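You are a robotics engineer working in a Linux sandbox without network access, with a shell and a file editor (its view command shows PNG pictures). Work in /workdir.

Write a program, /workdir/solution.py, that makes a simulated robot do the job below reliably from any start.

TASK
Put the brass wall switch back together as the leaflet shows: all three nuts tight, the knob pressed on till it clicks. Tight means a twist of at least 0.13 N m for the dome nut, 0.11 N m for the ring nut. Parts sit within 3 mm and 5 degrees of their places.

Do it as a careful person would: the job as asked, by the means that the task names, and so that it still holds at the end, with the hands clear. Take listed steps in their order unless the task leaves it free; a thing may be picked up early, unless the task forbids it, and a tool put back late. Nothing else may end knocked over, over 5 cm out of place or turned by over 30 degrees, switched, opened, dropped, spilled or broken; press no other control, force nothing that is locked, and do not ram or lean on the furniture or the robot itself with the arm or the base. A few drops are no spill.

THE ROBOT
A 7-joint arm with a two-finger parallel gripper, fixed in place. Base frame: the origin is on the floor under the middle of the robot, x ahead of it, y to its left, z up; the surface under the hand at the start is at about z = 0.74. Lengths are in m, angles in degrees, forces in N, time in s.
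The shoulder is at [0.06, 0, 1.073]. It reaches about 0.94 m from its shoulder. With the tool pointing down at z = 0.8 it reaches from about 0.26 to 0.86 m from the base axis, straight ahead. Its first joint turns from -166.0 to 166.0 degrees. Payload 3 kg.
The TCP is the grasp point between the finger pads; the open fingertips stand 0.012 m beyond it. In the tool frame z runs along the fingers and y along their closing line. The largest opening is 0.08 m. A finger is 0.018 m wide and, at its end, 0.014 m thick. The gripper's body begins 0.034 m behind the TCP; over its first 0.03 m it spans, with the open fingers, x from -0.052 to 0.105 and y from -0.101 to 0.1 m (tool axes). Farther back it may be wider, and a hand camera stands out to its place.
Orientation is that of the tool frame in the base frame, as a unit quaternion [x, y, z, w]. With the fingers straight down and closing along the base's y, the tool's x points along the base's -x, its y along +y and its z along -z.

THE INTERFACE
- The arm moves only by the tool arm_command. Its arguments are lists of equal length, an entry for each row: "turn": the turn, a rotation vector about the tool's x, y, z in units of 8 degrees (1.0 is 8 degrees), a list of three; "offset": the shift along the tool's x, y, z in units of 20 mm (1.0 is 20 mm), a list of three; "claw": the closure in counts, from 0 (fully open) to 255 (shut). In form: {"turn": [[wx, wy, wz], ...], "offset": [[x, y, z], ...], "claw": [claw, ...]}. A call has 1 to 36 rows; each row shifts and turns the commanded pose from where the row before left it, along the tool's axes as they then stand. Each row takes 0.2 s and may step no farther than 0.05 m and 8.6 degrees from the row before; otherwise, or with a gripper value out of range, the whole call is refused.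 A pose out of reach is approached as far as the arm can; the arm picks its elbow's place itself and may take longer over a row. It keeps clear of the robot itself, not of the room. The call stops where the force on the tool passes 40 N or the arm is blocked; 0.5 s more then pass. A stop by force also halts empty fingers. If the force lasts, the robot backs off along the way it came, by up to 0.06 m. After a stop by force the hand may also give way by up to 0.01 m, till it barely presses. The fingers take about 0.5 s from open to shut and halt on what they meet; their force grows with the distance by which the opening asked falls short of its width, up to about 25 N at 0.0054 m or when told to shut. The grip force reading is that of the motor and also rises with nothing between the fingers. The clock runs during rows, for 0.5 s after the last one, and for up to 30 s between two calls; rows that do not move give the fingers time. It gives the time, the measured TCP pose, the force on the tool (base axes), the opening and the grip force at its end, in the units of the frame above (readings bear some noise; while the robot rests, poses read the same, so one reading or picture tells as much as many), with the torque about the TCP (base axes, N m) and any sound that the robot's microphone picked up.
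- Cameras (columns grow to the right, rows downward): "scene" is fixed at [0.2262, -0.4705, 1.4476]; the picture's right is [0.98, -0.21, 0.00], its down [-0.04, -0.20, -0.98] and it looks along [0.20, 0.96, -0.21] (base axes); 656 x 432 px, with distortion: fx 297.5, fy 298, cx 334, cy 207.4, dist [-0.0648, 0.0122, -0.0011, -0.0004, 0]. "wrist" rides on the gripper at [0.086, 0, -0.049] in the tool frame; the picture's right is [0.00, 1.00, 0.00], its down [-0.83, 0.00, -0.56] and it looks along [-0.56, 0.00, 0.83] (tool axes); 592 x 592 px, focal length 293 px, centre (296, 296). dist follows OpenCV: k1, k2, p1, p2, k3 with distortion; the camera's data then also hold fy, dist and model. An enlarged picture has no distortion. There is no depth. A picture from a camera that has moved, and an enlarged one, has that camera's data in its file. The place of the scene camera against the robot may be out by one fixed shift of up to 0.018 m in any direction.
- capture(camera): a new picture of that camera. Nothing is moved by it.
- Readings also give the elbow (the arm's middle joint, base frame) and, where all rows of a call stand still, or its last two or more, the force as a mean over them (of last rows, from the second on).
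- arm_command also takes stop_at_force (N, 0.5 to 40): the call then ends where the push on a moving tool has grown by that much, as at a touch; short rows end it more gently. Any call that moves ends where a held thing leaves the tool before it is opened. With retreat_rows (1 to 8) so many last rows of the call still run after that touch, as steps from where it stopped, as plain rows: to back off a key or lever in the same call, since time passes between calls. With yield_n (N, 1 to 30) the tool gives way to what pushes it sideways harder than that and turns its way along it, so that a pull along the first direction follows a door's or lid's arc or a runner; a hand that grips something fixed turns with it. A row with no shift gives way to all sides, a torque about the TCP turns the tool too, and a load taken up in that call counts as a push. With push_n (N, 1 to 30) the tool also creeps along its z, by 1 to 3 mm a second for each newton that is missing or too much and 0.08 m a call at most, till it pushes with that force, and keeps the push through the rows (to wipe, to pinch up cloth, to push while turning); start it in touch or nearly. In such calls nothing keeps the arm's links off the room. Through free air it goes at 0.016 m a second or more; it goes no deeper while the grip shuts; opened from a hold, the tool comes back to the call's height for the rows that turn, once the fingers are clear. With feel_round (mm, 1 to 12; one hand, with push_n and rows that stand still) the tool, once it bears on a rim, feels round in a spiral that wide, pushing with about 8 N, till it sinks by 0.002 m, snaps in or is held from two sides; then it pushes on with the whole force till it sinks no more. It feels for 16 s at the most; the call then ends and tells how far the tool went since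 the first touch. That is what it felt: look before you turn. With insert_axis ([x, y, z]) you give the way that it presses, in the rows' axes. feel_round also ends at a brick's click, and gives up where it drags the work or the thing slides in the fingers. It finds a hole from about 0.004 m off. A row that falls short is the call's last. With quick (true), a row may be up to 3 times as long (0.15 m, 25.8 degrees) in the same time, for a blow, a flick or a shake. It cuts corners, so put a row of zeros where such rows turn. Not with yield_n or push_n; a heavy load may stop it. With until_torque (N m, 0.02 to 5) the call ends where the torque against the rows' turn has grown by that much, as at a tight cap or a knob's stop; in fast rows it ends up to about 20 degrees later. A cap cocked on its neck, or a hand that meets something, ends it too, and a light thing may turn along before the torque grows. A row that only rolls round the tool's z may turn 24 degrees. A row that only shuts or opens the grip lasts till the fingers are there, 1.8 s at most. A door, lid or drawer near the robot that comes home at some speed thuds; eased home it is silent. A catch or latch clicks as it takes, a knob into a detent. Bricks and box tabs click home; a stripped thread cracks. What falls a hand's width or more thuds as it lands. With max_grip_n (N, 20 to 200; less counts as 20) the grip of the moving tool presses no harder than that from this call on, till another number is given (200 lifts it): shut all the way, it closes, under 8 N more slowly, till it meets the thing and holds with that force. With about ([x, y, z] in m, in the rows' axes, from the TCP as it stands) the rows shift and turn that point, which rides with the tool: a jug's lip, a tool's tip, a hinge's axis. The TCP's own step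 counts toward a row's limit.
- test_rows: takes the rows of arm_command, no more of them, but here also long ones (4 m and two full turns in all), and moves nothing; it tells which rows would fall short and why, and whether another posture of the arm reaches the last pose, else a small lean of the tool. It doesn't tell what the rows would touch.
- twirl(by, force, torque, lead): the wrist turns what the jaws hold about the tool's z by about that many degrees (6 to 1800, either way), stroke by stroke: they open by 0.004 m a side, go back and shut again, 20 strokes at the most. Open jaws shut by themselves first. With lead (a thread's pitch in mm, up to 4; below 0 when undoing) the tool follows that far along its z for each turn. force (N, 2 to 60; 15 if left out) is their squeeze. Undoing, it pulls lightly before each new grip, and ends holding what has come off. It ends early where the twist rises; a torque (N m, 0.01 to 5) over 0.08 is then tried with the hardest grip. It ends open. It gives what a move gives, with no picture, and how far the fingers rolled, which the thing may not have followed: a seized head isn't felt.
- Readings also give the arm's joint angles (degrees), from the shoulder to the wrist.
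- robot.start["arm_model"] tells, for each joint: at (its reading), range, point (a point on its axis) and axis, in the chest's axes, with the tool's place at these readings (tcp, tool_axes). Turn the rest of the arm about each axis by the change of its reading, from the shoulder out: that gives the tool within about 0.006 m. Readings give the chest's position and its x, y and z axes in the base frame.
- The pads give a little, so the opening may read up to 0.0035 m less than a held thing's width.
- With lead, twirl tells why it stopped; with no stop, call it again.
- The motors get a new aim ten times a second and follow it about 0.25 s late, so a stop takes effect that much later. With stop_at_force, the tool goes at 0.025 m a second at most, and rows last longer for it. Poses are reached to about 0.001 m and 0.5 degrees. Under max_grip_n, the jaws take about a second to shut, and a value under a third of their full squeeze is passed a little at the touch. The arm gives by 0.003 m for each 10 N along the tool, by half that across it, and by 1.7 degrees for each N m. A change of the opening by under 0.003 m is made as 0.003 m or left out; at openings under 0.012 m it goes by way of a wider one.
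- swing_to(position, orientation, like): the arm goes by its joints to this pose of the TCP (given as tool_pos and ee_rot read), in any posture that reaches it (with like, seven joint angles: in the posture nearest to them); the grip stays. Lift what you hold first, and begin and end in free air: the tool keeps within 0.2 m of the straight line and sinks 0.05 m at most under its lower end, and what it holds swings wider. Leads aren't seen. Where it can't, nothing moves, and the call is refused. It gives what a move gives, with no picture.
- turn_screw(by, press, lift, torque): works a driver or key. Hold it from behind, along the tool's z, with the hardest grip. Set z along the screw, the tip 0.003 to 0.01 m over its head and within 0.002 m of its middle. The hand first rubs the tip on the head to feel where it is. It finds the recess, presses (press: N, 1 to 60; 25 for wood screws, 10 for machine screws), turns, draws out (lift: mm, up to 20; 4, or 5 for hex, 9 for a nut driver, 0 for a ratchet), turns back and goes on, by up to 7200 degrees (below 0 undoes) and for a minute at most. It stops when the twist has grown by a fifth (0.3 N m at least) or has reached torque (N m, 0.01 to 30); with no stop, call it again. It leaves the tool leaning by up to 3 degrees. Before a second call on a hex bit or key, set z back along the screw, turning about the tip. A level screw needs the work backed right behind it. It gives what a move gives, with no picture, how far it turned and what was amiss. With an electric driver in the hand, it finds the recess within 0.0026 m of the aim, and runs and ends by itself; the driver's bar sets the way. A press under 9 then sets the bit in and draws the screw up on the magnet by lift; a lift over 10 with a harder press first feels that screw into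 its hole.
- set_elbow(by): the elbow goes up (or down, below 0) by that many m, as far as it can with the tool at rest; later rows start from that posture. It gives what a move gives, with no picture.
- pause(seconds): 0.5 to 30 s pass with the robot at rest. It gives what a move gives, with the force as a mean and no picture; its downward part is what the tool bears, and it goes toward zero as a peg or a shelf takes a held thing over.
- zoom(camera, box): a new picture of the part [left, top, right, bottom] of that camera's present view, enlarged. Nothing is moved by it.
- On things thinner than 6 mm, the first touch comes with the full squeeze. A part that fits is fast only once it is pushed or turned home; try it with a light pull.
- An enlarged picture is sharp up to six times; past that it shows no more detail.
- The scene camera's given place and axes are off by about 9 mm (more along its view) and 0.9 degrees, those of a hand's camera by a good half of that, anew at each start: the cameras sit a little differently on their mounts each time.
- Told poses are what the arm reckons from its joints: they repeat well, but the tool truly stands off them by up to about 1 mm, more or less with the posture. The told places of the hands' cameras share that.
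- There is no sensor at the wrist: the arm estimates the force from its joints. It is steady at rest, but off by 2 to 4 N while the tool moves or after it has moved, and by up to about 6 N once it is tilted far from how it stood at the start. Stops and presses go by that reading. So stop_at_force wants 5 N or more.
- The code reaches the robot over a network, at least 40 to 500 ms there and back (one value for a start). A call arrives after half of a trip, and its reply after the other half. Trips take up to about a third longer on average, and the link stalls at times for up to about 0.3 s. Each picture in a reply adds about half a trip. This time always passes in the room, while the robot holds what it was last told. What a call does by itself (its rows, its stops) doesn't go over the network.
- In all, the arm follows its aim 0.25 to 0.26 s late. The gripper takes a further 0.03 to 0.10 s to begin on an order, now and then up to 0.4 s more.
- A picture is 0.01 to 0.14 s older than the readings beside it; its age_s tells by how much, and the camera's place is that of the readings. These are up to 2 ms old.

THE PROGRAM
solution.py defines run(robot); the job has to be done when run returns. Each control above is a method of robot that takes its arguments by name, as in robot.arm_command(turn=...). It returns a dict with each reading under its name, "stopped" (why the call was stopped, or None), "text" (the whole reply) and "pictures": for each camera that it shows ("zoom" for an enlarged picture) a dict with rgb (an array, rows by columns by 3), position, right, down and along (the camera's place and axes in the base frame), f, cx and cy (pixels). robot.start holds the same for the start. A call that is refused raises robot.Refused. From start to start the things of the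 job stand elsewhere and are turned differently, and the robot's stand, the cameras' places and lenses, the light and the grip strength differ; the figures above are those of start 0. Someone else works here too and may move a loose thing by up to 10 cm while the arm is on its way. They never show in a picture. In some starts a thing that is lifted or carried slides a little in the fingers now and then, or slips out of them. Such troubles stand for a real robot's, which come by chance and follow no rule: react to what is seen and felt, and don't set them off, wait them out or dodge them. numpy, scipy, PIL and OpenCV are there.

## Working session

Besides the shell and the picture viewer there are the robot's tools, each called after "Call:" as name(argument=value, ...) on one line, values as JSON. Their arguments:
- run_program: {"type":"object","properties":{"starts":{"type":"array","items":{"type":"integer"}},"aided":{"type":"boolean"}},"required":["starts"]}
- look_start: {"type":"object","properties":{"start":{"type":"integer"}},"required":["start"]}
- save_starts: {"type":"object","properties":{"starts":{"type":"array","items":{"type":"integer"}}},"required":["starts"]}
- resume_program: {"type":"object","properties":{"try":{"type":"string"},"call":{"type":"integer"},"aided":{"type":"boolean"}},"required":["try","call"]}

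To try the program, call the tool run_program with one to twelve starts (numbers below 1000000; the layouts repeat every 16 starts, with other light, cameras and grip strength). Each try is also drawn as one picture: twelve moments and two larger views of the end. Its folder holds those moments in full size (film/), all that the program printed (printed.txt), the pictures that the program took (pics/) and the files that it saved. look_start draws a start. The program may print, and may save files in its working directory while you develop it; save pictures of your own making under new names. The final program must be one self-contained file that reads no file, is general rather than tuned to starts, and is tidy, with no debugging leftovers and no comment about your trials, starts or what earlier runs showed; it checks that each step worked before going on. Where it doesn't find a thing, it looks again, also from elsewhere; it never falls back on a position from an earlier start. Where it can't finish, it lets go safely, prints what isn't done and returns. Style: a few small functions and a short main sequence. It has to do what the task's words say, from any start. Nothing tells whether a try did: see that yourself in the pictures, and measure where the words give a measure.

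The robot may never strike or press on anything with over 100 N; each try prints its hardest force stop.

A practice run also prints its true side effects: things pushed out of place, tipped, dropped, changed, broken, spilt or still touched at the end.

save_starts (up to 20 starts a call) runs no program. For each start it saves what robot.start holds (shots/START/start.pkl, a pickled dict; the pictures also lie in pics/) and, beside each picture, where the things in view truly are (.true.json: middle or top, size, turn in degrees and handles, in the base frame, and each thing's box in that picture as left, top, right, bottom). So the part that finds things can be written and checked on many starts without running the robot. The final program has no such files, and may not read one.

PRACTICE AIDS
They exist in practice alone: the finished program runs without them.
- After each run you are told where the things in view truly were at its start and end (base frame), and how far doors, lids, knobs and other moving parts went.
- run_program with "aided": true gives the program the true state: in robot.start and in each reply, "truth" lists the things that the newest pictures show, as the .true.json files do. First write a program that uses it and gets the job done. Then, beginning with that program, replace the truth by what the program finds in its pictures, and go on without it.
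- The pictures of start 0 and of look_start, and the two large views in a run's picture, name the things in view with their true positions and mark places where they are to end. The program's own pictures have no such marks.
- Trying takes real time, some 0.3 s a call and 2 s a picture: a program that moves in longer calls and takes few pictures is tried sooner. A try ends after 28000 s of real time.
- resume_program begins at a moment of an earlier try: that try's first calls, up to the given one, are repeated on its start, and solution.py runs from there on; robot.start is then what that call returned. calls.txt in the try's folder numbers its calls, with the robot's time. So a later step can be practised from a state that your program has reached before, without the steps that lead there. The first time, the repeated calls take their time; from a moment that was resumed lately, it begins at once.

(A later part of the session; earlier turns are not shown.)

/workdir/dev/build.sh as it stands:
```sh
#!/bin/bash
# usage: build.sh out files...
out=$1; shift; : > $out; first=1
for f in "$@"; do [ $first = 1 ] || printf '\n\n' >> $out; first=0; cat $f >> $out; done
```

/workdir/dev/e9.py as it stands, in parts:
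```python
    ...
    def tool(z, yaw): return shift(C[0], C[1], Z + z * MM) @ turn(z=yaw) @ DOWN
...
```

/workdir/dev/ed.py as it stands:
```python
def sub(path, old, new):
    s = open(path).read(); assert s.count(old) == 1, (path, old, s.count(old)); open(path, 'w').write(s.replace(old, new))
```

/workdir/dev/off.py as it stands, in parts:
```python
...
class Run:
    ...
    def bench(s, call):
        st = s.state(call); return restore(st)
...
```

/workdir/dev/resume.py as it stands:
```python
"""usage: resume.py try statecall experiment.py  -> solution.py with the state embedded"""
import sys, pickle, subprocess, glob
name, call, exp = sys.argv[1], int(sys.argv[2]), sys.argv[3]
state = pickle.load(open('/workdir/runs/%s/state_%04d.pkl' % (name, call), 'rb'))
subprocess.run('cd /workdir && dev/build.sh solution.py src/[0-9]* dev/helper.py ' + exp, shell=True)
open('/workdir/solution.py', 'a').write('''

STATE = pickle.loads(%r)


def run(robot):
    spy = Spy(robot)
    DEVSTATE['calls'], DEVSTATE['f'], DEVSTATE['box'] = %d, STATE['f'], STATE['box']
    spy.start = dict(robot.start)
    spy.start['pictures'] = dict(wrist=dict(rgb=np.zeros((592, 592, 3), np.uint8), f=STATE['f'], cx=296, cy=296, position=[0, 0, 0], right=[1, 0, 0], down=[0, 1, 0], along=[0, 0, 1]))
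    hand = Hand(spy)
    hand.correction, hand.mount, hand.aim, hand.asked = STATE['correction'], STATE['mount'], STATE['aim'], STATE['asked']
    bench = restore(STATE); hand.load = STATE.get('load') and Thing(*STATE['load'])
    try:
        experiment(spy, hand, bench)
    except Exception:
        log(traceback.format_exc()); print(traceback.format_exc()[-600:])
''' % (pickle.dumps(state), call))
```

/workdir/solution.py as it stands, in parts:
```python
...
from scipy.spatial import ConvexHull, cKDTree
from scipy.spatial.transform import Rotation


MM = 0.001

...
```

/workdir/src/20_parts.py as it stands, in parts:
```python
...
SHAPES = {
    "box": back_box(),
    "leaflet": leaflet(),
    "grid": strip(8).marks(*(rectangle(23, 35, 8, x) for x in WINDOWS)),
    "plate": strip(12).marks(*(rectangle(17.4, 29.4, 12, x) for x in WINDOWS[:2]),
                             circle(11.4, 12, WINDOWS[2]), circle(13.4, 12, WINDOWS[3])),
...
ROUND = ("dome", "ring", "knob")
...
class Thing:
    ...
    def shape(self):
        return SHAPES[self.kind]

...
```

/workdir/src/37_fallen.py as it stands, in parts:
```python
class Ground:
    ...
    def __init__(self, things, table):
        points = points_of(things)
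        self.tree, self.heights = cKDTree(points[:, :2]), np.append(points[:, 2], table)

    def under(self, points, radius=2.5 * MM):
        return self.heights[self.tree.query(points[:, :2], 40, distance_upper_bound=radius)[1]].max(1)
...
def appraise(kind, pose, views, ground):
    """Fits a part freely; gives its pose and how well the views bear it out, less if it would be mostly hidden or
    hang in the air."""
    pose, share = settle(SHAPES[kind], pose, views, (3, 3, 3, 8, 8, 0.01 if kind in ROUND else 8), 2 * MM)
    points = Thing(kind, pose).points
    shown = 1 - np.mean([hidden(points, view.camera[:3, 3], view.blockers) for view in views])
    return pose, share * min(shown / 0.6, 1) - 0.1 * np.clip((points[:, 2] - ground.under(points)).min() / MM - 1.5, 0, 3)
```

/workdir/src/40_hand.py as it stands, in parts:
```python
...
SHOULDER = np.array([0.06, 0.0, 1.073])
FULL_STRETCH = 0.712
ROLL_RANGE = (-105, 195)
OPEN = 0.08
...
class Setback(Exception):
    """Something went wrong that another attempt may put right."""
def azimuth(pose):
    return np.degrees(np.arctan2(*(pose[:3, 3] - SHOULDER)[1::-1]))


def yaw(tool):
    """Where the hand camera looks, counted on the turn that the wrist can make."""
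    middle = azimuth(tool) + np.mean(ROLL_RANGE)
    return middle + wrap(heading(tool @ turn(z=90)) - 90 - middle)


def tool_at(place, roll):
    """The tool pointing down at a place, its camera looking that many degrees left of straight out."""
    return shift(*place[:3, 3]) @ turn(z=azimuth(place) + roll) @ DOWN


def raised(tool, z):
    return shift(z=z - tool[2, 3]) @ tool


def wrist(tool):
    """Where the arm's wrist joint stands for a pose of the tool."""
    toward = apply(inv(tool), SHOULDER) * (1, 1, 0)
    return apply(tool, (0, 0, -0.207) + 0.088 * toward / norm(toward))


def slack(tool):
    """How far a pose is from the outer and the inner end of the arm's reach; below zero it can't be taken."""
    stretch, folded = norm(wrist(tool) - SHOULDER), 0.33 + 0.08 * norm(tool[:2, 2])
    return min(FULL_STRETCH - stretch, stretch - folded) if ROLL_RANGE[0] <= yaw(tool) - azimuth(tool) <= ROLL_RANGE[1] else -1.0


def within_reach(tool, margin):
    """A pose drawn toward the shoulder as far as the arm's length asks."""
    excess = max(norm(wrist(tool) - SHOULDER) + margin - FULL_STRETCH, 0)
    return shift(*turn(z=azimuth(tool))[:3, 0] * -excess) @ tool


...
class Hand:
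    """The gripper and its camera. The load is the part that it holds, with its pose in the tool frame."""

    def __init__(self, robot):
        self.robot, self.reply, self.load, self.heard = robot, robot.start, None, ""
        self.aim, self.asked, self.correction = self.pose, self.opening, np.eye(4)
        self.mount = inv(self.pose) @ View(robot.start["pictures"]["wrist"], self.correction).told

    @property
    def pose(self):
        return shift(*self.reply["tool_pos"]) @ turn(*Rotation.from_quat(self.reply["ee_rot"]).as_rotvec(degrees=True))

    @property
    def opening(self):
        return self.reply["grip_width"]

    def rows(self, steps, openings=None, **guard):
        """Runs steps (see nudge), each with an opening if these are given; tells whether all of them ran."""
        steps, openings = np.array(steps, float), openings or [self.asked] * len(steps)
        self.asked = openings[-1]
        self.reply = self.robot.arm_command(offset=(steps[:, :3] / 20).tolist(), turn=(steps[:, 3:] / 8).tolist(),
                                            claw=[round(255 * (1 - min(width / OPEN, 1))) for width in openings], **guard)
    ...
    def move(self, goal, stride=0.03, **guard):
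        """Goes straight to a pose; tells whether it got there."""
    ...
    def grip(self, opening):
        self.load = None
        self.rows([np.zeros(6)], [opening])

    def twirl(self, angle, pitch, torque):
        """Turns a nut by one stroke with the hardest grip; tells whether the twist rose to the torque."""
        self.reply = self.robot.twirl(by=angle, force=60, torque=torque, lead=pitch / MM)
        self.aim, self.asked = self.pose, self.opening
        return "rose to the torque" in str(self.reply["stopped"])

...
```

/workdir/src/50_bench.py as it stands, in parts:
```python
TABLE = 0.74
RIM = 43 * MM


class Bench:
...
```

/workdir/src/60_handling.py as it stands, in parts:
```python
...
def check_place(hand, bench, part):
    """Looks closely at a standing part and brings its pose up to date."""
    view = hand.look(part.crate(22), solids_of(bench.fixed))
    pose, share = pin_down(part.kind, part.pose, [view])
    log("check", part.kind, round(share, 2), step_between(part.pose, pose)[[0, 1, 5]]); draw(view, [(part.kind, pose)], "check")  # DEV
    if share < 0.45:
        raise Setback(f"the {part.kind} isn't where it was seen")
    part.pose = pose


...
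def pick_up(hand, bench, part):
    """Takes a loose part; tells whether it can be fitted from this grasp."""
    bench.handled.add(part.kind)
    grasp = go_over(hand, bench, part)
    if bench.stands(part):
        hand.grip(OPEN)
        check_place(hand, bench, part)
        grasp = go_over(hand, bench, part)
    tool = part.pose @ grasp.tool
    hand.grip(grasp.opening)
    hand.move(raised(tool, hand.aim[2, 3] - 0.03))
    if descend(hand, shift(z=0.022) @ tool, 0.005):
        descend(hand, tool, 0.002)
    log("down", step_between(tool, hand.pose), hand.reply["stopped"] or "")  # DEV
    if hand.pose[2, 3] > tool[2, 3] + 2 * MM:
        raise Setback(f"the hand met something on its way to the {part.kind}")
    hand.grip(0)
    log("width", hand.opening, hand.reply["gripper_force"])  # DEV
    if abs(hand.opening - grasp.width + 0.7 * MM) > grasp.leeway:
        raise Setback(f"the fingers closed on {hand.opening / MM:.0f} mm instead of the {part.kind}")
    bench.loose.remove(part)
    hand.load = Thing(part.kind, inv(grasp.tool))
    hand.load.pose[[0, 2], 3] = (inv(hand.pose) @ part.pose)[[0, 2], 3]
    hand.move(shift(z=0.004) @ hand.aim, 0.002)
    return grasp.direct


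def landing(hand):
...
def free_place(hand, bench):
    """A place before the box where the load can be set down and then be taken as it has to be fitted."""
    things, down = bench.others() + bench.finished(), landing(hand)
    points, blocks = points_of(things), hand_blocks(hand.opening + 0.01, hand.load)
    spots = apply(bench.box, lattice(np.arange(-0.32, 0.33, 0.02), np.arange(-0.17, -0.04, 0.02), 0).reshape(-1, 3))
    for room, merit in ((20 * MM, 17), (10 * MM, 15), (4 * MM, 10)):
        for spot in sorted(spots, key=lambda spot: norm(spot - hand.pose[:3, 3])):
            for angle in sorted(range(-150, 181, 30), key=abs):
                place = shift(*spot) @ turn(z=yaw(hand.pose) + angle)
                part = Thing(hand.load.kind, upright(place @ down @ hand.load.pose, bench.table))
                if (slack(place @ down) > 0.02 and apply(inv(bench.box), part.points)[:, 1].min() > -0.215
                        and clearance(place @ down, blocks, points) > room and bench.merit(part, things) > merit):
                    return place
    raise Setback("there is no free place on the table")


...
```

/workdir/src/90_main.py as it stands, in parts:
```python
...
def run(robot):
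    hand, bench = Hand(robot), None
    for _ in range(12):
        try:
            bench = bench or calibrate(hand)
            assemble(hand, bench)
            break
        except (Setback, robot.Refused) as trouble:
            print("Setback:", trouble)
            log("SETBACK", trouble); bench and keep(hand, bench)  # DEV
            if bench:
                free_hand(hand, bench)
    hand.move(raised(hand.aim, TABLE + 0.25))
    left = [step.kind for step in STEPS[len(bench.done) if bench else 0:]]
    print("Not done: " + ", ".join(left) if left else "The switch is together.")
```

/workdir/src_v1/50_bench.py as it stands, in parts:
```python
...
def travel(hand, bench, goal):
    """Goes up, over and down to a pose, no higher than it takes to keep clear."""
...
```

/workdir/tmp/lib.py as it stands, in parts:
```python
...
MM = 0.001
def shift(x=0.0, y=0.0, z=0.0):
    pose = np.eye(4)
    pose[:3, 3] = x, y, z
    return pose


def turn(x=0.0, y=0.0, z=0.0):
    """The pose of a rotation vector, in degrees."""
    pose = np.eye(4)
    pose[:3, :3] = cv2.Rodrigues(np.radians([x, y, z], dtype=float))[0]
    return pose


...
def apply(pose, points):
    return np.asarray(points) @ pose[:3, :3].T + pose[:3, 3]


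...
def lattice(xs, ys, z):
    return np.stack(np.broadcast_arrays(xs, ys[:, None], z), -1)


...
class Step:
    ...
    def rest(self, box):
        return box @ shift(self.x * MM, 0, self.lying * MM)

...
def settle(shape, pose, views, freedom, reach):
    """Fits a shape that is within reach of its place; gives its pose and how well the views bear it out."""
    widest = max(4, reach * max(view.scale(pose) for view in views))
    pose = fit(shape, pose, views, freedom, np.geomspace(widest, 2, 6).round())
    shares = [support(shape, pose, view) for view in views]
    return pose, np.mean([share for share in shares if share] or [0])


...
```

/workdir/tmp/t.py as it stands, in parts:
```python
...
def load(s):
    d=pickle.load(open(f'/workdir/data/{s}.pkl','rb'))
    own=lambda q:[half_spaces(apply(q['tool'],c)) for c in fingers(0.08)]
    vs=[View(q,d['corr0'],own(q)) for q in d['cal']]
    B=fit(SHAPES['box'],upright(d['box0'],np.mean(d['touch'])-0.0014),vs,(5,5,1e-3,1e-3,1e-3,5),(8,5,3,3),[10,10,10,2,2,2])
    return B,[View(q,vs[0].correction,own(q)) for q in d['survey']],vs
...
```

```bash
cd /workdir; python - <<'EOF'
exec(open('dev/ed.py').read())
sub('src/40_hand.py', '''    """How far a pose is from the outer and the inner end of the arm's reach; below zero it can't be taken."""
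    stretch, folded = norm(wrist(tool) - SHOULDER), 0.33 + 0.08 * norm(tool[:2, 2])
    return min(FULL_STRETCH - stretch, stretch - folded) if ROLL_RANGE[0] <= yaw(tool) - azimuth(tool) <= ROLL_RANGE[1] else -1.0
''', '''    """How far a pose is from the ends of the arm's reach and from laying the forearm on the table; below zero it
    can't be taken."""
    if not ROLL_RANGE[0] <= yaw(tool) - azimuth(tool) <= ROLL_RANGE[1]:
        return -1.0
    stretch, folded = norm(wrist(tool) - SHOULDER), 0.33 + 0.08 * norm(tool[:2, 2])
    forearm = tool[2, 3] - FLANGE * tool[2, 2] - CRANK * turn(z=azimuth(tool))[:3, 0] @ tool[:3, 2] - 0.075
    return min(FULL_STRETCH - stretch, stretch - folded, forearm - TABLE)
''')
sub('src/40_hand.py', "apply(tool, (0, 0, -0.207) + 0.088 * toward / norm(toward))", "apply(tool, (0, 0, -FLANGE) + CRANK * toward / norm(toward))")
sub('src/40_hand.py', "FULL_STRETCH = 0.712\n", "TABLE = 0.74\nFULL_STRETCH = 0.712\nFLANGE, CRANK = 0.207, 0.088  # The wrist joint stands this far behind the TCP and off the tool's axis.\n")
sub('src/50_bench.py', "TABLE = 0.74\n", "")
sub('src/40_hand.py', '''    def twirl(self''', '''    def raise_elbow(self):
        """Brings the arm back to its most open posture, with the tool at rest."""
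        self.reply = self.robot.set_elbow(by=0.3)
        self.aim = self.pose

    def twirl(self''')
EOF
cat > dev/x11.py <<'EOF'
def experiment(robot, hand, bench):
    r = robot.pause(seconds=0.5); print(r['joint angles'], r['elbow'], r['tool_pos'])
    hand.raise_elbow(); r = hand.reply; print(r['text'][:700]); print(r['joint angles'], r['elbow'], r['tool_pos'])
    hand.raise_elbow(); r = hand.reply; print(r['joint angles'], r['elbow'], r['tool_pos'])
    for x, y, roll in [(-0.25, -0.06, -90), (0, -0.09, 0), (-0.25, -0.06, 90), (0, 0, 180), (0.25, -0.06, 90), (0.25, -0.06, -90)]:
        travel(hand, bench, within_reach(tool_at(bench.box @ shift(x, y, 0.29), roll), 0.015))
        r = hand.reply; print(r['joint angles'], r['elbow'], round(azimuth(hand.pose)))
EOF
python dev/resume.py 034_start33 162 dev/x11.py
```

```text
(no output)
```

Call:
resume_program(try="034_start33", call=162, aided=true)

```text
start 33: the program ran to its end; ended at 421 s after 4 calls; force stops 0; side effects: none; picture: runs/035_start33/film.png
truly, at the start (base frame, m): switch grid middle [0.33, 0.497, 0.744], turned -133.0 degrees; rocker switch middle [0.422, 0.698, 0.759], turned -70.0 degrees; rocker switch middle [0.476, 0.41, 0.759], turned -60.0 degrees; dimmer module middle [0.406, 0.316, 0.766], turned -149.0 degrees; pilot lamp middle [0.657, 0.251, 0.759], turned 23.0 degrees; brass cover plate middle [0.854, 0.21, 0.746], turned 26.0 degrees; dome nut middle [0.353, 0.356, 0.747], turned -17.0 degrees; dome nut middle [0.807, 0.324, 0.747], turned -41.0 degrees; ring nut middle [0.685, 0.348, 0.744], turned 49.0 degrees; dimmer knob middle [0.547, 0.325, 0.75], turned -65.0 degrees
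truly, at the end (base frame, m): switch grid middle [0.56, 0.431, 0.787], turned -45.0 degrees; rocker switch middle [0.527, 0.464, 0.79], turned -45.0 degrees; rocker switch middle [0.549, 0.442, 0.79], turned -45.0 degrees; dimmer module middle [0.574, 0.421, 0.811], turned -46.0 degrees; brass cover plate middle [0.854, 0.21, 0.746], turned 26.0 degrees; dome nut middle [0.353, 0.356, 0.747], turned -17.0 degrees; dimmer knob middle [0.547, 0.325, 0.75], turned -65.0 degrees; leaflet middle [0.727, 0.6, 0.873], turned -45.0 degrees
[163.7, -79.6, -91.9, 92.9, -77.2, 91.9, -96.0] [0.3818, -0.008, 1.127] [0.5608, 0.4178, 0.9132]
clock: 418.2
tool_pos: [0.5606, 0.4178, 0.9129]
ee_rot: [0.997, -0.068, -0.029, 0.034]
wrist_force: [0.9, 2.1, -1.0]
torque: [-0.03, 0.16, -0.07]
grip_width: 0.08
gripper_force: 0.0
joint angles: [163.8, -78.5, -92.9, 92.9, -76.1, 91.0, -96.2]
elbow: [0.3808, -0.0079, 1.132]
out of reach, approached as far as the arm can: row 1
chest position: [-0.0003, 0.0001, 1.073]
chest axes: [[1.0, 0.0, 0.0001], [0.0, 1.0, 0.0], [-0.0001, 0.0, 1.0]]
[163.8, -78.5, -92.9, 92.9, -76.1, 91.0, -96.2] [0.3808, -0.0079, 1.132] [0.5606, 0.4178, 0.9129]
[163.7, -78.5, -92.8, 92.9, -76.1, 91.0, -96.2] [0.3808, -0.0079, 1.132] [0.5608, 0.4178, 0.9132]
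Traceback (most recent call last):
  File "solution.py", line 1413, in run
    experiment(spy, hand, bench)
    ~~~~~~~~~~^^^^^^^^^^^^^^^^^^
  File "solution.py", line 1397, in experiment
    travel(hand, bench, within_reach(tool_at(bench.box @ shift(x, y, 0.29), roll), 0.015))
    ~~~~~~^^^^^^^^^^^^^^^^^^^^^^^^^^^^^^^^^^^^^^^^^^^^^^^^^^^^^^^^^^^^^^^^^^^^^^^^^^^^^^^^
  File "solution.py", line 845, in travel
    raise Setback("the arm didn't get where it was sent")
<run_path>.Setback: the arm didn't get where it was sent
```

```bash
cd /workdir; python - <<'EOF'
exec(open('dev/ed.py').read())
sub('src/40_hand.py', '''    def raise_elbow(self):
        """Brings the arm back to its most open posture, with the tool at rest."""
        self.reply = self.robot.set_elbow(by=0.3)
        self.aim = self.pose
''', '''    def unwind(self):
        """Swings the arm back to its first posture if the shoulder has turned away from the work."""
        start = self.robot.start
        if abs(self.reply["joint angles"][0] - azimuth(self.pose)) > 60:
            self.move(raised(self.pose, HIGH))
            self.reply = self.robot.swing_to(position=[*start["tool_pos"][:2], HIGH], orientation=start["ee_rot"],
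                                             like=start["joint angles"])
            self.aim = self.pose
''')
sub('src/40_hand.py', "TABLE = 0.74\n", "TABLE = 0.74\nHIGH = TABLE + 0.35\n")
sub('src/90_main.py', '''        try:
            bench = bench or''', '''        try:
            hand.unwind()
            bench = bench or''')
# a pose that coincides with a known thing is that thing
sub('src/37_fallen.py', '''        self.tree, self.heights = cKDTree(points[:, :2]), np.append(points[:, 2], table)
''', '''        self.tree, self.heights = cKDTree(points[:, :2]), np.append(points[:, 2], table)
        self.middles = np.array([thing.middle for thing in things])
''')
sub('src/37_fallen.py', '''    """Fits a part freely; gives its pose and how well the views bear it out, less if it would be mostly hidden or
    hang in the air."""
    pose, share = settle(SHAPES[kind], pose, views, (3, 3, 3, 8, 8, 0.01 if kind in ROUND else 8), 2 * MM)
    points = Thing(kind, pose).points
''', '''    """Fits a part freely; gives its pose and how well the views bear it out: less if it would be mostly hidden or
    hang in the air, and not at all in the place of another thing."""
    pose, share = settle(SHAPES[kind], pose, views, (3, 3, 3, 8, 8, 0.01 if kind in ROUND else 8), 2 * MM)
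    part = Thing(kind, pose)
    if norm(ground.middles - part.middle, axis=1).min() < 7 * MM:
        return pose, 0.0
    points = part.points
''')
sub('src/20_parts.py', '''    @property
    def solids(self):''', '''    @property
    def middle(self):
        return apply(self.pose, (0, 0, self.shape.points[:, 2].max() / 2))

    @property
    def solids(self):''')
sub('src/60_handling.py', '''    bench.loose.remove(part)
    hand.load = Thing(part.kind, inv(grasp.tool))
    hand.load.pose[[0, 2], 3] = (inv(hand.pose) @ part.pose)[[0, 2], 3]
    hand.move(shift(z=0.004) @ hand.aim, 0.002)
''', '''    bench.loose.remove(part)
    hand.load = Thing(part.kind, inv(grasp.tool))
    hand.load.pose[[0, 2], 3] = (inv(hand.pose) @ part.pose)[[0, 2], 3]
    if not hand.move(shift(z=0.008) @ hand.aim, 0.003, stop_at_force=15):
        hand.grip(grasp.opening)
        raise Setback(f"the {part.kind} doesn't come free")
''')
sub('src/60_handling.py', '''        if share < 0.45:
            raise Setback(f"the {kind} isn't where it was put")''', '''        if share < 0.55:
            raise Setback(f"the {kind} isn't where it was put")''')
sub('src/60_handling.py', '''    spots = apply(bench.box, lattice(np.arange(-0.32, 0.33, 0.02), np.arange(-0.17, -0.04, 0.02), 0).reshape(-1, 3))
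''', '''    spots, here = lattice(np.arange(-0.32, 0.33, 0.02), np.arange(-0.17, -0.04, 0.02), 0).reshape(-1, 3), inv(bench.box) @ hand.pose
    spots = apply(bench.box, sorted(spots, key=lambda spot: abs(spot[0] - here[0, 3]) + 2 * abs(spot[1] + 0.09)))
''')
sub('src/60_handling.py', "        for spot in sorted(spots, key=lambda spot: norm(spot - hand.pose[:3, 3])):", "        for spot in spots:")
EOF
cat > dev/x11.py <<'EOF'
def experiment(robot, hand, bench):
    robot.start.update({'tool_pos': [0.2109, 0.5125, 1.0722], 'ee_rot': [0, 1, 0, 0], 'joint angles': [73.4, -2.3, 0.2, 121.1, 0.0, 61.1, 73.6]})
    r = hand.reply; print(r['joint angles'], r['elbow'], r['tool_pos'])
    hand.unwind(); r = hand.reply; print(r['text'][:700])
    for x, y, roll in [(-0.25, -0.06, -90), (0, -0.09, 0), (-0.25, -0.06, 90), (0, 0, 180), (0.25, -0.06, 90), (0.25, -0.06, -90)]:
        travel(hand, bench, within_reach(tool_at(bench.box @ shift(x, y, 0.29), roll), 0.015))
        r = hand.reply; print(r['joint angles'], r['elbow'], round(azimuth(hand.pose)))
EOF
python dev/resume.py 034_start33 162 dev/x11.py
```

```text
(no output)
```

Call:
resume_program(try="034_start33", call=162, aided=true)

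```text
start 33: the program ran to its end; ended at 418 s after 1 calls; force stops 0; side effects: none; picture: runs/036_start33/film.png
truly, at the start (base frame, m): switch grid middle [0.33, 0.497, 0.744], turned -133.0 degrees; rocker switch middle [0.422, 0.698, 0.759], turned -70.0 degrees; rocker switch middle [0.476, 0.41, 0.759], turned -60.0 degrees; dimmer module middle [0.406, 0.316, 0.766], turned -149.0 degrees; pilot lamp middle [0.657, 0.251, 0.759], turned 23.0 degrees; brass cover plate middle [0.854, 0.21, 0.746], turned 26.0 degrees; dome nut middle [0.353, 0.356, 0.747], turned -17.0 degrees; dome nut middle [0.807, 0.324, 0.747], turned -41.0 degrees; ring nut middle [0.685, 0.348, 0.744], turned 49.0 degrees; dimmer knob middle [0.547, 0.325, 0.75], turned -65.0 degrees
truly, at the end (base frame, m): switch grid middle [0.56, 0.431, 0.787], turned -45.0 degrees; rocker switch middle [0.527, 0.464, 0.79], turned -45.0 degrees; rocker switch middle [0.549, 0.442, 0.79], turned -45.0 degrees; dimmer module middle [0.574, 0.421, 0.811], turned -46.0 degrees; brass cover plate middle [0.854, 0.21, 0.746], turned 26.0 degrees; dome nut middle [0.353, 0.356, 0.747], turned -17.0 degrees; dimmer knob middle [0.547, 0.325, 0.75], turned -65.0 degrees; leaflet middle [0.727, 0.6, 0.873], turned -45.0 degrees
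[73.4, -2.3, 0.2, 121.1, 0.0, 61.1, 73.6] [0.3818, -0.008, 1.127] [0.2109, 0.5125, 1.0722]
clock: 415.9
tool_pos: [0.5607, 0.4179, 0.9131]
ee_rot: [0.997, -0.068, -0.028, 0.033]
wrist_force: [0.6, 1.2, -1.6]
torque: [0.0, 0.19, -0.02]
grip_width: 0.08
gripper_force: 0.1
joint angles: [163.7, -79.7, -91.9, 92.9, -77.2, 92.0, -96.0]
elbow: [0.3818, -0.008, 1.127]
out of reach, approached as far as the arm can: row 6 (row 6: joint 1 at its end (1 is at the shoulder); short by 0.002 m and 5.0 degrees)
joints allow a turn about the tool's z of: [210.0, -110.0]
chest position: [-0.0002, 0.0001, 1.073]
chest axes: [[1.0, 0.0, 0.0], [0.0, 1.0, 0.0], [0.0, 0.0, 1.0]]
Traceback (most recent call last):
  File "solution.py", line 1430, in run
    experiment(spy, hand, bench)
    ~~~~~~~~~~^^^^^^^^^^^^^^^^^^
  File "solution.py", line 1414, in experiment
    travel(hand, bench, within_reach(tool_at(bench.box @ shift(x, y, 0.29), roll), 0.015))
    ~~~~~~^^^^^^^^^^^^^^^^^^^^^^^^^^^^^^^^^^^^^^^^^^^^^^^^^^^^^^^^^^^^^^^^^^^^^^^^^^^^^^^^
  File "solution.py", line 858, in travel
    raise Setback("the arm didn't get where it was sent")
<run_path>.Setback: the arm didn't get where it was sent
```

```bash
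cd /workdir; sed -i 's/^    robot.start.update(/    hand.reply = dict(hand.reply); robot.start.update(/' dev/x11.py; python dev/resume.py 034_start33 162 dev/x11.py
```

```text
(no output)
```

Call:
resume_program(try="034_start33", call=162, aided=true)

```text
start 33: the program ran to its end; ended at 443 s after 8 calls; force stops 0; side effects: none; picture: runs/037_start33/film.png
truly, at the start (base frame, m): switch grid middle [0.33, 0.497, 0.744], turned -133.0 degrees; rocker switch middle [0.422, 0.698, 0.759], turned -70.0 degrees; rocker switch middle [0.476, 0.41, 0.759], turned -60.0 degrees; dimmer module middle [0.406, 0.316, 0.766], turned -149.0 degrees; pilot lamp middle [0.657, 0.251, 0.759], turned 23.0 degrees; brass cover plate middle [0.854, 0.21, 0.746], turned 26.0 degrees; dome nut middle [0.353, 0.356, 0.747], turned -17.0 degrees; dome nut middle [0.807, 0.324, 0.747], turned -41.0 degrees; ring nut middle [0.685, 0.348, 0.744], turned 49.0 degrees; dimmer knob middle [0.547, 0.325, 0.75], turned -65.0 degrees
truly, at the end (base frame, m): switch grid middle [0.56, 0.431, 0.787], turned -45.0 degrees; rocker switch middle [0.527, 0.464, 0.79], turned -45.0 degrees; rocker switch middle [0.549, 0.442, 0.79], turned -45.0 degrees; dimmer module middle [0.574, 0.421, 0.811], turned -46.0 degrees; pilot lamp middle [0.657, 0.251, 0.759], turned 23.0 degrees; brass cover plate middle [0.854, 0.21, 0.746], turned 26.0 degrees; dome nut middle [0.353, 0.356, 0.747], turned -17.0 degrees; dome nut middle [0.807, 0.324, 0.747], turned -41.0 degrees; ring nut middle [0.685, 0.348, 0.744], turned 49.0 degrees; dimmer knob middle [0.547, 0.325, 0.75], turned -65.0 degrees; leaflet middle [0.727, 0.6, 0.873], turned -45.0 degrees
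[163.7, -79.7, -91.9, 92.9, -77.2, 92.0, -96.0] [0.3818, -0.008, 1.127] [0.5607, 0.4179, 0.9131]
clock: 422.3
tool_pos: [0.2107, 0.5119, 1.0894]
ee_rot: [0.0, 1.0, 0.0, 0.0]
wrist_force: [-0.5, 0.2, -0.2]
torque: [0.1, 0.0, -0.11]
grip_width: 0.08
gripper_force: 0.0
joint angles: [74.2, -3.1, -0.6, 119.5, 0.0, 63.7, 73.6]
elbow: [0.0788, 0.0629, 1.3929]
chest position: [-0.0002, -0.0, 1.073]
chest axes: [[1.0, 0.0, 0.0], [0.0, 1.0, 0.0001], [0.0, -0.0001, 1.0]]
[68.0, 16.4, -4.9, 102.7, 1.7, 61.0, 89.2] [0.13, 0.153, 1.3529] 64
[48.1, 6.1, -8.4, 117.0, 1.3, 56.9, -1.0] [0.1461, 0.078, 1.378] 40
[53.2, 16.6, 11.5, 102.9, -3.9, 60.9, -87.6] [0.147, 0.1441, 1.3531] 64
[32.2, 21.5, 9.8, 95.5, -4.0, 63.4, -177.4] [0.2149, 0.1141, 1.337] 41
[28.1, 23.1, -11.3, 93.3, 4.9, 64.0, -92.9] [0.2431, 0.079, 1.332] 18
[49.5, 27.4, -37.5, 92.8, 17.6, 65.7, 79.5] [0.2301, 0.1222, 1.3241] 18
```

```bash
cd /workdir; cat > dev/final.py <<'EOF'
"""Builds the final solution.py from src, without the development lines."""
import glob, re, sys
text = "\n\n".join(open(f).read() for f in sorted(glob.glob('/workdir/src/[0-9]*')))
text = re.sub(r",\n +note=.*# DEV\n +\)", ")", text)
text = re.sub(r"(?m)^.*# DEV\n", "", text)
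text = text.replace("import Rotation\n\n\nMM", "import Rotation\n\nMM")
open(sys.argv[1], 'w').write(text)
EOF
python dev/final.py tmp/final.py; python -m pyflakes tmp/final.py; python -c "
import ast;ast.parse(open('/workdir/tmp/final.py').read())"; wc tmp/final.py; grep -nE "log\(|draw\(|stash|truth|note|keep\(" tmp/final.py; dev/build.sh solution.py src/[0-9]* dev/helper.py
```

```text
 1280  7777 59134 tmp/final.py
365:    spots, tint = apply(frame, lattice(xs, ys, height * MM)), np.log(tint)
373:            tones = np.log(cv2.remap(view.tones, pixels.astype(np.float32), None, cv2.INTER_LINEAR)[shown])
python3.13: No module named pyflakes
```

Call:
run_program(starts=[44,45,46,47,48,49,50,51,52,53,54,55])

```text
start 44: the program ran to its end; ended at 1321 s after 466 calls; force stops 0; side effects: none; picture: runs/038_start44/film.png
truly, at the start (base frame, m): switch grid middle [0.231, 0.68, 0.744], turned 37.0 degrees; rocker switch middle [0.341, 0.576, 0.759], turned -63.0 degrees; rocker switch middle [0.293, 0.361, 0.759], turned -161.0 degrees; dimmer module middle [0.405, 0.387, 0.766], turned 112.0 degrees; pilot lamp middle [0.562, 0.283, 0.759], turned -60.0 degrees; brass cover plate middle [0.756, 0.284, 0.746], turned 174.0 degrees; dome nut middle [0.575, 0.104, 0.747], turned -65.0 degrees; dome nut middle [0.334, 0.483, 0.747], turned -90.0 degrees; ring nut middle [0.376, 0.46, 0.744], turned -169.0 degrees; dimmer knob middle [0.545, 0.151, 0.75], turned -125.0 degrees
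truly, at the end (base frame, m): switch grid middle [0.488, 0.431, 0.787], turned 135.0 degrees; rocker switch middle [0.455, 0.464, 0.79], turned -45.0 degrees; rocker switch middle [0.477, 0.442, 0.79], turned 135.0 degrees; pilot lamp middle [0.521, 0.398, 0.79], turned -45.0 degrees; brass cover plate middle [0.487, 0.432, 0.797], turned -44.0 degrees; dome nut middle [0.541, 0.378, 0.811], turned -168.0 degrees; dome nut middle [0.434, 0.485, 0.811], turned 155.0 degrees; dimmer knob middle [0.498, 0.42, 0.816], turned 53.0 degrees; leaflet middle [0.588, 0.621, 0.873], turned -43.0 degrees
Setback: the fingers closed on 0 mm instead of the lamp
The switch is together.

start 45: the program ran to its end; ended at 1111 s after 450 calls; force stops 0; side effects: none; picture: runs/038_start45/film.png
truly, at the start (base frame, m): switch grid middle [0.264, 0.753, 0.744], turned 131.0 degrees; rocker switch middle [0.425, 0.599, 0.759], turned 106.0 degrees; rocker switch middle [0.465, 0.19, 0.759], turned 32.0 degrees; dimmer module middle [0.168, 0.536, 0.766], turned -179.0 degrees; pilot lamp middle [0.394, 0.374, 0.759], turned -24.0 degrees; brass cover plate middle [0.642, 0.231, 0.746], turned 134.0 degrees; dome nut middle [0.441, 0.348, 0.747], turned -155.0 degrees; dome nut middle [0.531, 0.122, 0.747], turned -1.0 degrees; ring nut middle [0.428, 0.249, 0.744], turned 49.0 degrees; dimmer knob middle [0.547, 0.376, 0.75], turned -145.0 degrees; leaflet middle [0.621, 0.627, 0.873], turned -44.0 degrees
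truly, at the end (base frame, m): switch grid middle [0.452, 0.467, 0.787], turned 134.0 degrees; rocker switch middle [0.441, 0.478, 0.79], turned -46.0 degrees; rocker switch middle [0.419, 0.5, 0.79], turned 135.0 degrees; pilot lamp middle [0.485, 0.434, 0.79], turned 134.0 degrees; brass cover plate middle [0.452, 0.467, 0.797], turned -44.0 degrees; dome nut middle [0.506, 0.413, 0.811], turned 84.0 degrees; dome nut middle [0.399, 0.52, 0.811], turned -83.0 degrees; dimmer knob middle [0.463, 0.457, 0.816], turned 9.0 degrees; leaflet middle [0.621, 0.627, 0.873], turned -44.0 degrees
The switch is together.

start 46: the program ran to its end; ended at 1040 s after 412 calls; force stops 0; side effects: none; picture: runs/038_start46/film.png
truly, at the start (base frame, m): switch grid middle [0.419, 0.706, 0.744], turned 142.0 degrees; rocker switch middle [0.264, 0.62, 0.759], turned 67.0 degrees; rocker switch middle [0.387, 0.548, 0.759], turned 44.0 degrees; dimmer module middle [0.442, 0.473, 0.766], turned 104.0 degrees; pilot lamp middle [0.613, 0.217, 0.759], turned -40.0 degrees; brass cover plate middle [0.726, 0.33, 0.746], turned 122.0 degrees; dome nut middle [0.558, 0.361, 0.747], turned -10.0 degrees; dome nut middle [0.563, 0.28, 0.747], turned 38.0 degrees; dimmer knob middle [0.465, 0.333, 0.75], turned -157.0 degrees
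truly, at the end (base frame, m): switch grid middle [0.559, 0.502, 0.787], turned 135.0 degrees; rocker switch middle [0.548, 0.513, 0.79], turned 135.0 degrees; rocker switch middle [0.526, 0.535, 0.79], turned 135.0 degrees; pilot lamp middle [0.592, 0.47, 0.79], turned 135.0 degrees; brass cover plate middle [0.559, 0.502, 0.797], turned -45.0 degrees; dome nut middle [0.505, 0.556, 0.811], turned 174.0 degrees; dome nut middle [0.612, 0.448, 0.811], turned -58.0 degrees; dimmer knob middle [0.57, 0.491, 0.816], turned 21.0 degrees; leaflet middle [0.707, 0.678, 0.873], turned -47.0 degrees
The switch is together.

start 47: the program ran to its end; ended at 1409 s after 562 calls; force stops 0; side effects: none; picture: runs/038_start47/film.png
truly, at the start (base frame, m): switch grid middle [0.317, 0.642, 0.744], turned -18.0 degrees; rocker switch middle [0.412, 0.771, 0.759], turned 160.0 degrees; rocker switch middle [0.455, 0.414, 0.759], turned 180.0 degrees; dimmer module middle [0.66, 0.526, 0.766], turned 141.0 degrees; pilot lamp middle [0.596, 0.222, 0.759], turned -14.0 degrees; brass cover plate middle [0.717, 0.345, 0.746], turned 62.0 degrees; dome nut middle [0.606, 0.407, 0.747], turned -95.0 degrees; dome nut middle [0.401, 0.517, 0.747], turned 122.0 degrees; ring nut middle [0.54, 0.294, 0.744], turned -8.0 degrees; dimmer knob middle [0.473, 0.495, 0.75], turned -102.0 degrees
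truly, at the end (base frame, m): switch grid middle [0.523, 0.538, 0.787], turned 135.0 degrees; rocker switch middle [0.512, 0.549, 0.79], turned 135.0 degrees; rocker switch middle [0.49, 0.571, 0.79], turned -45.0 degrees; pilot lamp middle [0.555, 0.505, 0.79], turned 134.0 degrees; brass cover plate middle [0.523, 0.538, 0.797], turned -45.0 degrees; dome nut middle [0.577, 0.484, 0.811], turned 42.0 degrees; dome nut middle [0.469, 0.591, 0.811], turned -5.0 degrees; dimmer knob middle [0.534, 0.527, 0.816], turned 117.0 degrees; leaflet middle [0.692, 0.706, 0.873], turned -45.0 degrees
Setback: a part slipped out of the fingers
Setback: a part slipped out of the fingers
Setback: a part slipped out of the fingers
The switch is together.

start 48: the program ran to its end; ended at 1364 s after 499 calls; force stops 0; side effects: none; picture: runs/038_start48/film.png
truly, at the start (base frame, m): switch grid middle [0.227, 0.677, 0.744], turned 51.0 degrees; rocker switch middle [0.3, 0.531, 0.759], turned 118.0 degrees; rocker switch middle [0.308, 0.387, 0.759], turned -137.0 degrees; dimmer module middle [0.551, 0.47, 0.766], turned -57.0 degrees; pilot lamp middle [0.381, 0.591, 0.759], turned 115.0 degrees; brass cover plate middle [0.719, 0.221, 0.746], turned 36.0 degrees; dome nut middle [0.365, 0.439, 0.747], turned 166.0 degrees; dome nut middle [0.279, 0.448, 0.747], turned 37.0 degrees; ring nut middle [0.596, 0.348, 0.744], turned -143.0 degrees; dimmer knob middle [0.566, 0.188, 0.75], turned 117.0 degrees
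truly, at the end (base frame, m): switch grid middle [0.488, 0.432, 0.787], turned 135.0 degrees; rocker switch middle [0.455, 0.464, 0.79], turned 135.0 degrees; rocker switch middle [0.477, 0.442, 0.79], turned -45.0 degrees; pilot lamp middle [0.521, 0.399, 0.79], turned 135.0 degrees; brass cover plate middle [0.488, 0.431, 0.797], turned -45.0 degrees; dome nut middle [0.542, 0.378, 0.811], turned 30.0 degrees; dome nut middle [0.434, 0.485, 0.811], turned -112.0 degrees; dimmer knob middle [0.499, 0.421, 0.816], turned -64.0 degrees; leaflet middle [0.643, 0.591, 0.873], turned -45.0 degrees
Setback: the dome isn't seen in its place
The switch is together.

start 49: the program ran to its end; ended at 1092 s after 437 calls; force stops 0; side effects: none; picture: runs/038_start49/film.png
truly, at the start (base frame, m): switch grid middle [0.33, 0.497, 0.744], turned -133.0 degrees; rocker switch middle [0.422, 0.698, 0.759], turned -70.0 degrees; rocker switch middle [0.476, 0.41, 0.759], turned -60.0 degrees; dimmer module middle [0.406, 0.316, 0.766], turned -149.0 degrees; pilot lamp middle [0.657, 0.251, 0.759], turned 23.0 degrees; brass cover plate middle [0.854, 0.21, 0.746], turned 26.0 degrees; dome nut middle [0.353, 0.356, 0.747], turned -17.0 degrees; dome nut middle [0.807, 0.324, 0.747], turned -41.0 degrees; ring nut middle [0.685, 0.348, 0.744], turned 49.0 degrees; dimmer knob middle [0.547, 0.325, 0.75], turned -65.0 degrees
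truly, at the end (base frame, m): switch grid middle [0.559, 0.432, 0.787], turned -45.0 degrees; rocker switch middle [0.526, 0.465, 0.79], turned -45.0 degrees; rocker switch middle [0.548, 0.442, 0.79], turned -45.0 degrees; pilot lamp middle [0.591, 0.398, 0.79], turned 135.0 degrees; brass cover plate middle [0.558, 0.431, 0.797], turned -45.0 degrees; dome nut middle [0.505, 0.485, 0.811], turned -112.0 degrees; dome nut middle [0.612, 0.378, 0.811], turned -150.0 degrees; dimmer knob middle [0.569, 0.421, 0.816], turned 35.0 degrees; leaflet middle [0.727, 0.6, 0.873], turned -45.0 degrees
The switch is together.

start 50: the program ran to its end; ended at 1132 s after 421 calls; force stops 0; side effects: none; picture: runs/038_start50/film.png
truly, at the start (base frame, m): switch grid middle [0.276, 0.772, 0.744], turned 152.0 degrees; rocker switch middle [0.277, 0.452, 0.759], turned 127.0 degrees; rocker switch middle [0.304, 0.517, 0.759], turned -91.0 degrees; dimmer module middle [0.369, 0.363, 0.766], turned -129.0 degrees; pilot lamp middle [0.482, 0.282, 0.759], turned 84.0 degrees; brass cover plate middle [0.665, 0.206, 0.746], turned 70.0 degrees; dome nut middle [0.599, 0.377, 0.747], turned -120.0 degrees; dome nut middle [0.564, 0.541, 0.747], turned 142.0 degrees; ring nut middle [0.656, 0.421, 0.744], turned -105.0 degrees; dimmer knob middle [0.425, 0.422, 0.75], turned 30.0 degrees
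truly, at the end (base frame, m): switch grid middle [0.488, 0.502, 0.787], turned 135.0 degrees; rocker switch middle [0.455, 0.535, 0.79], turned 135.0 degrees; rocker switch middle [0.477, 0.513, 0.79], turned -45.0 degrees; pilot lamp middle [0.52, 0.469, 0.79], turned 135.0 degrees; brass cover plate middle [0.487, 0.502, 0.797], turned -44.0 degrees; dome nut middle [0.434, 0.556, 0.811], turned 22.0 degrees; dome nut middle [0.542, 0.448, 0.811], turned -20.0 degrees; dimmer knob middle [0.499, 0.492, 0.816], turned 123.0 degrees; leaflet middle [0.605, 0.687, 0.873], turned -45.0 degrees
The switch is together.

start 51: the program ran to its end; ended at 1286 s after 506 calls; force stops 0; side effects: none; picture: runs/038_start51/film.png
truly, at the start (base frame, m): switch grid middle [0.784, 0.164, 0.744], turned 48.0 degrees; rocker switch middle [0.7, 0.31, 0.759], turned 138.0 degrees; rocker switch middle [0.658, 0.062, 0.759], turned -123.0 degrees; dimmer module middle [0.569, 0.091, 0.766], turned 97.0 degrees; pilot lamp middle [0.675, -0.241, 0.759], turned -153.0 degrees; brass cover plate middle [0.832, -0.247, 0.746], turned -87.0 degrees; dome nut middle [0.549, 0.0, 0.747], turned 133.0 degrees; dome nut middle [0.631, -0.17, 0.747], turned -70.0 degrees; ring nut middle [0.852, 0.024, 0.744], turned 5.0 degrees; dimmer knob middle [0.674, -0.087, 0.75], turned 34.0 degrees
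truly, at the end (base frame, m): switch grid middle [0.75, -0.041, 0.787], turned 89.0 degrees; rocker switch middle [0.75, 0.006, 0.79], turned -91.0 degrees; rocker switch middle [0.75, -0.025, 0.79], turned 90.0 degrees; pilot lamp middle [0.75, -0.087, 0.79], turned -91.0 degrees; brass cover plate middle [0.75, -0.04, 0.797], turned -90.0 degrees; dome nut middle [0.75, -0.116, 0.811], turned 97.0 degrees; dome nut middle [0.75, 0.036, 0.811], turned -77.0 degrees; dimmer knob middle [0.75, -0.057, 0.816], turned 134.0 degrees; leaflet middle [0.989, -0.04, 0.873], turned -90.0 degrees
Setback: a part slipped out of the fingers
The switch is together.

start 52: the program ran to its end; ended at 1242 s after 482 calls; force stops 0; side effects: none; picture: runs/038_start52/film.png
truly, at the start (base frame, m): switch grid middle [0.397, 0.627, 0.744], turned 137.0 degrees; rocker switch middle [0.196, 0.535, 0.759], turned -61.0 degrees; rocker switch middle [0.51, 0.159, 0.759], turned 9.0 degrees; dimmer module middle [0.351, 0.35, 0.766], turned -141.0 degrees; pilot lamp middle [0.579, 0.465, 0.759], turned 70.0 degrees; brass cover plate middle [0.601, 0.178, 0.746], turned 138.0 degrees; dome nut middle [0.456, 0.19, 0.747], turned -87.0 degrees; dome nut middle [0.66, 0.277, 0.747], turned -114.0 degrees; ring nut middle [0.521, 0.3, 0.744], turned -107.0 degrees; dimmer knob middle [0.836, 0.161, 0.75], turned -20.0 degrees
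truly, at the end (base frame, m): switch grid middle [0.523, 0.396, 0.787], turned -45.0 degrees; rocker switch middle [0.49, 0.429, 0.79], turned -45.0 degrees; rocker switch middle [0.512, 0.407, 0.79], turned 135.0 degrees; pilot lamp middle [0.556, 0.363, 0.79], turned 134.0 degrees; brass cover plate middle [0.523, 0.396, 0.797], turned -45.0 degrees; dome nut middle [0.577, 0.342, 0.811], turned 134.0 degrees; dome nut middle [0.47, 0.45, 0.811], turned 112.0 degrees; dimmer knob middle [0.534, 0.385, 0.816], turned 154.0 degrees; leaflet middle [0.692, 0.565, 0.873], turned -45.0 degrees
Setback: the fingers closed on 0 mm instead of the dome
The switch is together.

start 53: the program ran to its end; ended at 2338 s after 943 calls; force stops 1, the hardest at 208 N; side effects: none; picture: runs/038_start53/film.png
truly, at the start (base frame, m): switch grid middle [0.449, 0.706, 0.744], turned -59.0 degrees; rocker switch middle [0.375, 0.616, 0.759], turned -22.0 degrees; rocker switch middle [0.382, 0.404, 0.759], turned 154.0 degrees; dimmer module middle [0.614, 0.555, 0.766], turned -43.0 degrees; pilot lamp middle [0.48, 0.452, 0.759], turned 148.0 degrees; brass cover plate middle [0.841, 0.273, 0.746], turned -15.0 degrees; dome nut middle [0.557, 0.62, 0.747], turned 17.0 degrees; dome nut middle [0.706, 0.374, 0.747], turned -32.0 degrees; ring nut middle [0.765, 0.385, 0.744], turned 161.0 degrees; dimmer knob middle [0.76, 0.451, 0.75], turned -75.0 degrees
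truly, at the end (base frame, m): switch grid middle [0.418, 0.512, 0.744], turned -131.0 degrees; rocker switch middle [0.428, 0.524, 0.759], turned 49.0 degrees; rocker switch middle [0.449, 0.548, 0.759], turned -131.0 degrees; dimmer module middle [0.408, 0.5, 0.766], turned 49.0 degrees; pilot lamp middle [0.388, 0.478, 0.759], turned 49.0 degrees; brass cover plate middle [0.348, 0.586, 0.761], turned 108.0 degrees; dome nut middle [0.557, 0.62, 0.747], turned 17.0 degrees; dimmer knob middle [0.76, 0.451, 0.75], turned -75.0 degrees; leaflet middle [0.763, 0.635, 0.873], turned -45.0 degrees
Setback: the arm didn't get where it was sent
Setback: the plate isn't where it was seen
Setback: the plate isn't where it was seen
Setback: the plate isn't where it was seen
Setback: the plate isn't where it was seen
Setback: the hand met something on its way to the plate
Setback: the plate isn't where it was seen
Setback: the plate isn't where it was seen
Setback: the plate isn't where it was seen
Setback: the hand met something on its way to the dome
Setback: the plate isn't where it was seen
Setback: the plate isn't where it was seen
Not done: plate, ring, dome, dome, knob

start 54: the program ran to its end; ended at 1073 s after 423 calls; force stops 0; side effects: none; picture: runs/038_start54/film.png
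truly, at the start (base frame, m): switch grid middle [0.397, 0.656, 0.744], turned -75.0 degrees; rocker switch middle [0.197, 0.636, 0.759], turned 96.0 degrees; rocker switch middle [0.461, 0.375, 0.759], turned 111.0 degrees; dimmer module middle [0.53, 0.565, 0.766], turned 137.0 degrees; pilot lamp middle [0.41, 0.426, 0.759], turned 62.0 degrees; brass cover plate middle [0.715, 0.312, 0.746], turned 48.0 degrees; dome nut middle [0.626, 0.448, 0.747], turned 30.0 degrees; dome nut middle [0.71, 0.193, 0.747], turned -68.0 degrees; ring nut middle [0.342, 0.46, 0.744], turned -10.0 degrees; dimmer knob middle [0.592, 0.329, 0.75], turned -122.0 degrees
truly, at the end (base frame, m): switch grid middle [0.523, 0.467, 0.787], turned -45.0 degrees; rocker switch middle [0.512, 0.478, 0.79], turned 135.0 degrees; rocker switch middle [0.49, 0.5, 0.79], turned 135.0 degrees; pilot lamp middle [0.556, 0.434, 0.79], turned 135.0 degrees; brass cover plate middle [0.523, 0.466, 0.797], turned -45.0 degrees; dome nut middle [0.577, 0.413, 0.811], turned -102.0 degrees; dome nut middle [0.47, 0.52, 0.811], turned -155.0 degrees; dimmer knob middle [0.534, 0.456, 0.816], turned 43.0 degrees; leaflet middle [0.692, 0.635, 0.873], turned -45.0 degrees
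The switch is together.

start 55: the program ran to its end; ended at 1735 s after 525 calls; force stops 0; side effects: none; picture: runs/038_start55/film.png
truly, at the start (base frame, m): switch grid middle [0.216, 0.585, 0.744], turned -64.0 degrees; rocker switch middle [0.393, 0.462, 0.759], turned 49.0 degrees; rocker switch middle [0.476, 0.309, 0.759], turned 93.0 degrees; dimmer module middle [0.464, 0.391, 0.766], turned 144.0 degrees; pilot lamp middle [0.672, 0.416, 0.759], turned 36.0 degrees; brass cover plate middle [0.718, 0.237, 0.746], turned -38.0 degrees; dome nut middle [0.577, 0.266, 0.747], turned 105.0 degrees; dome nut middle [0.403, 0.317, 0.747], turned 165.0 degrees; ring nut middle [0.467, 0.244, 0.744], turned 94.0 degrees; dimmer knob middle [0.55, 0.552, 0.75], turned 135.0 degrees
truly, at the end (base frame, m): switch grid middle [0.488, 0.502, 0.787], turned -45.0 degrees; rocker switch middle [0.455, 0.535, 0.79], turned 135.0 degrees; rocker switch middle [0.477, 0.513, 0.79], turned 135.0 degrees; pilot lamp middle [0.52, 0.469, 0.79], turned 135.0 degrees; brass cover plate middle [0.488, 0.502, 0.797], turned -45.0 degrees; dome nut middle [0.434, 0.556, 0.811], turned 25.0 degrees; dome nut middle [0.542, 0.448, 0.811], turned 63.0 degrees; dimmer knob middle [0.499, 0.491, 0.816], turned -117.0 degrees; leaflet middle [0.638, 0.683, 0.873], turned -44.0 degrees
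Setback: row 12 steps farther than a row can; nothing moved
Setback: row 12 steps farther than a row can; nothing moved
Setback: row 12 steps farther than a row can; nothing moved
Setback: row 12 steps farther than a row can; nothing moved
Setback: row 12 steps farther than a row can; nothing moved
Setback: row 13 steps farther than a row can; nothing moved
Setback: row 12 steps farther than a row can; nothing moved
The switch is together.
```

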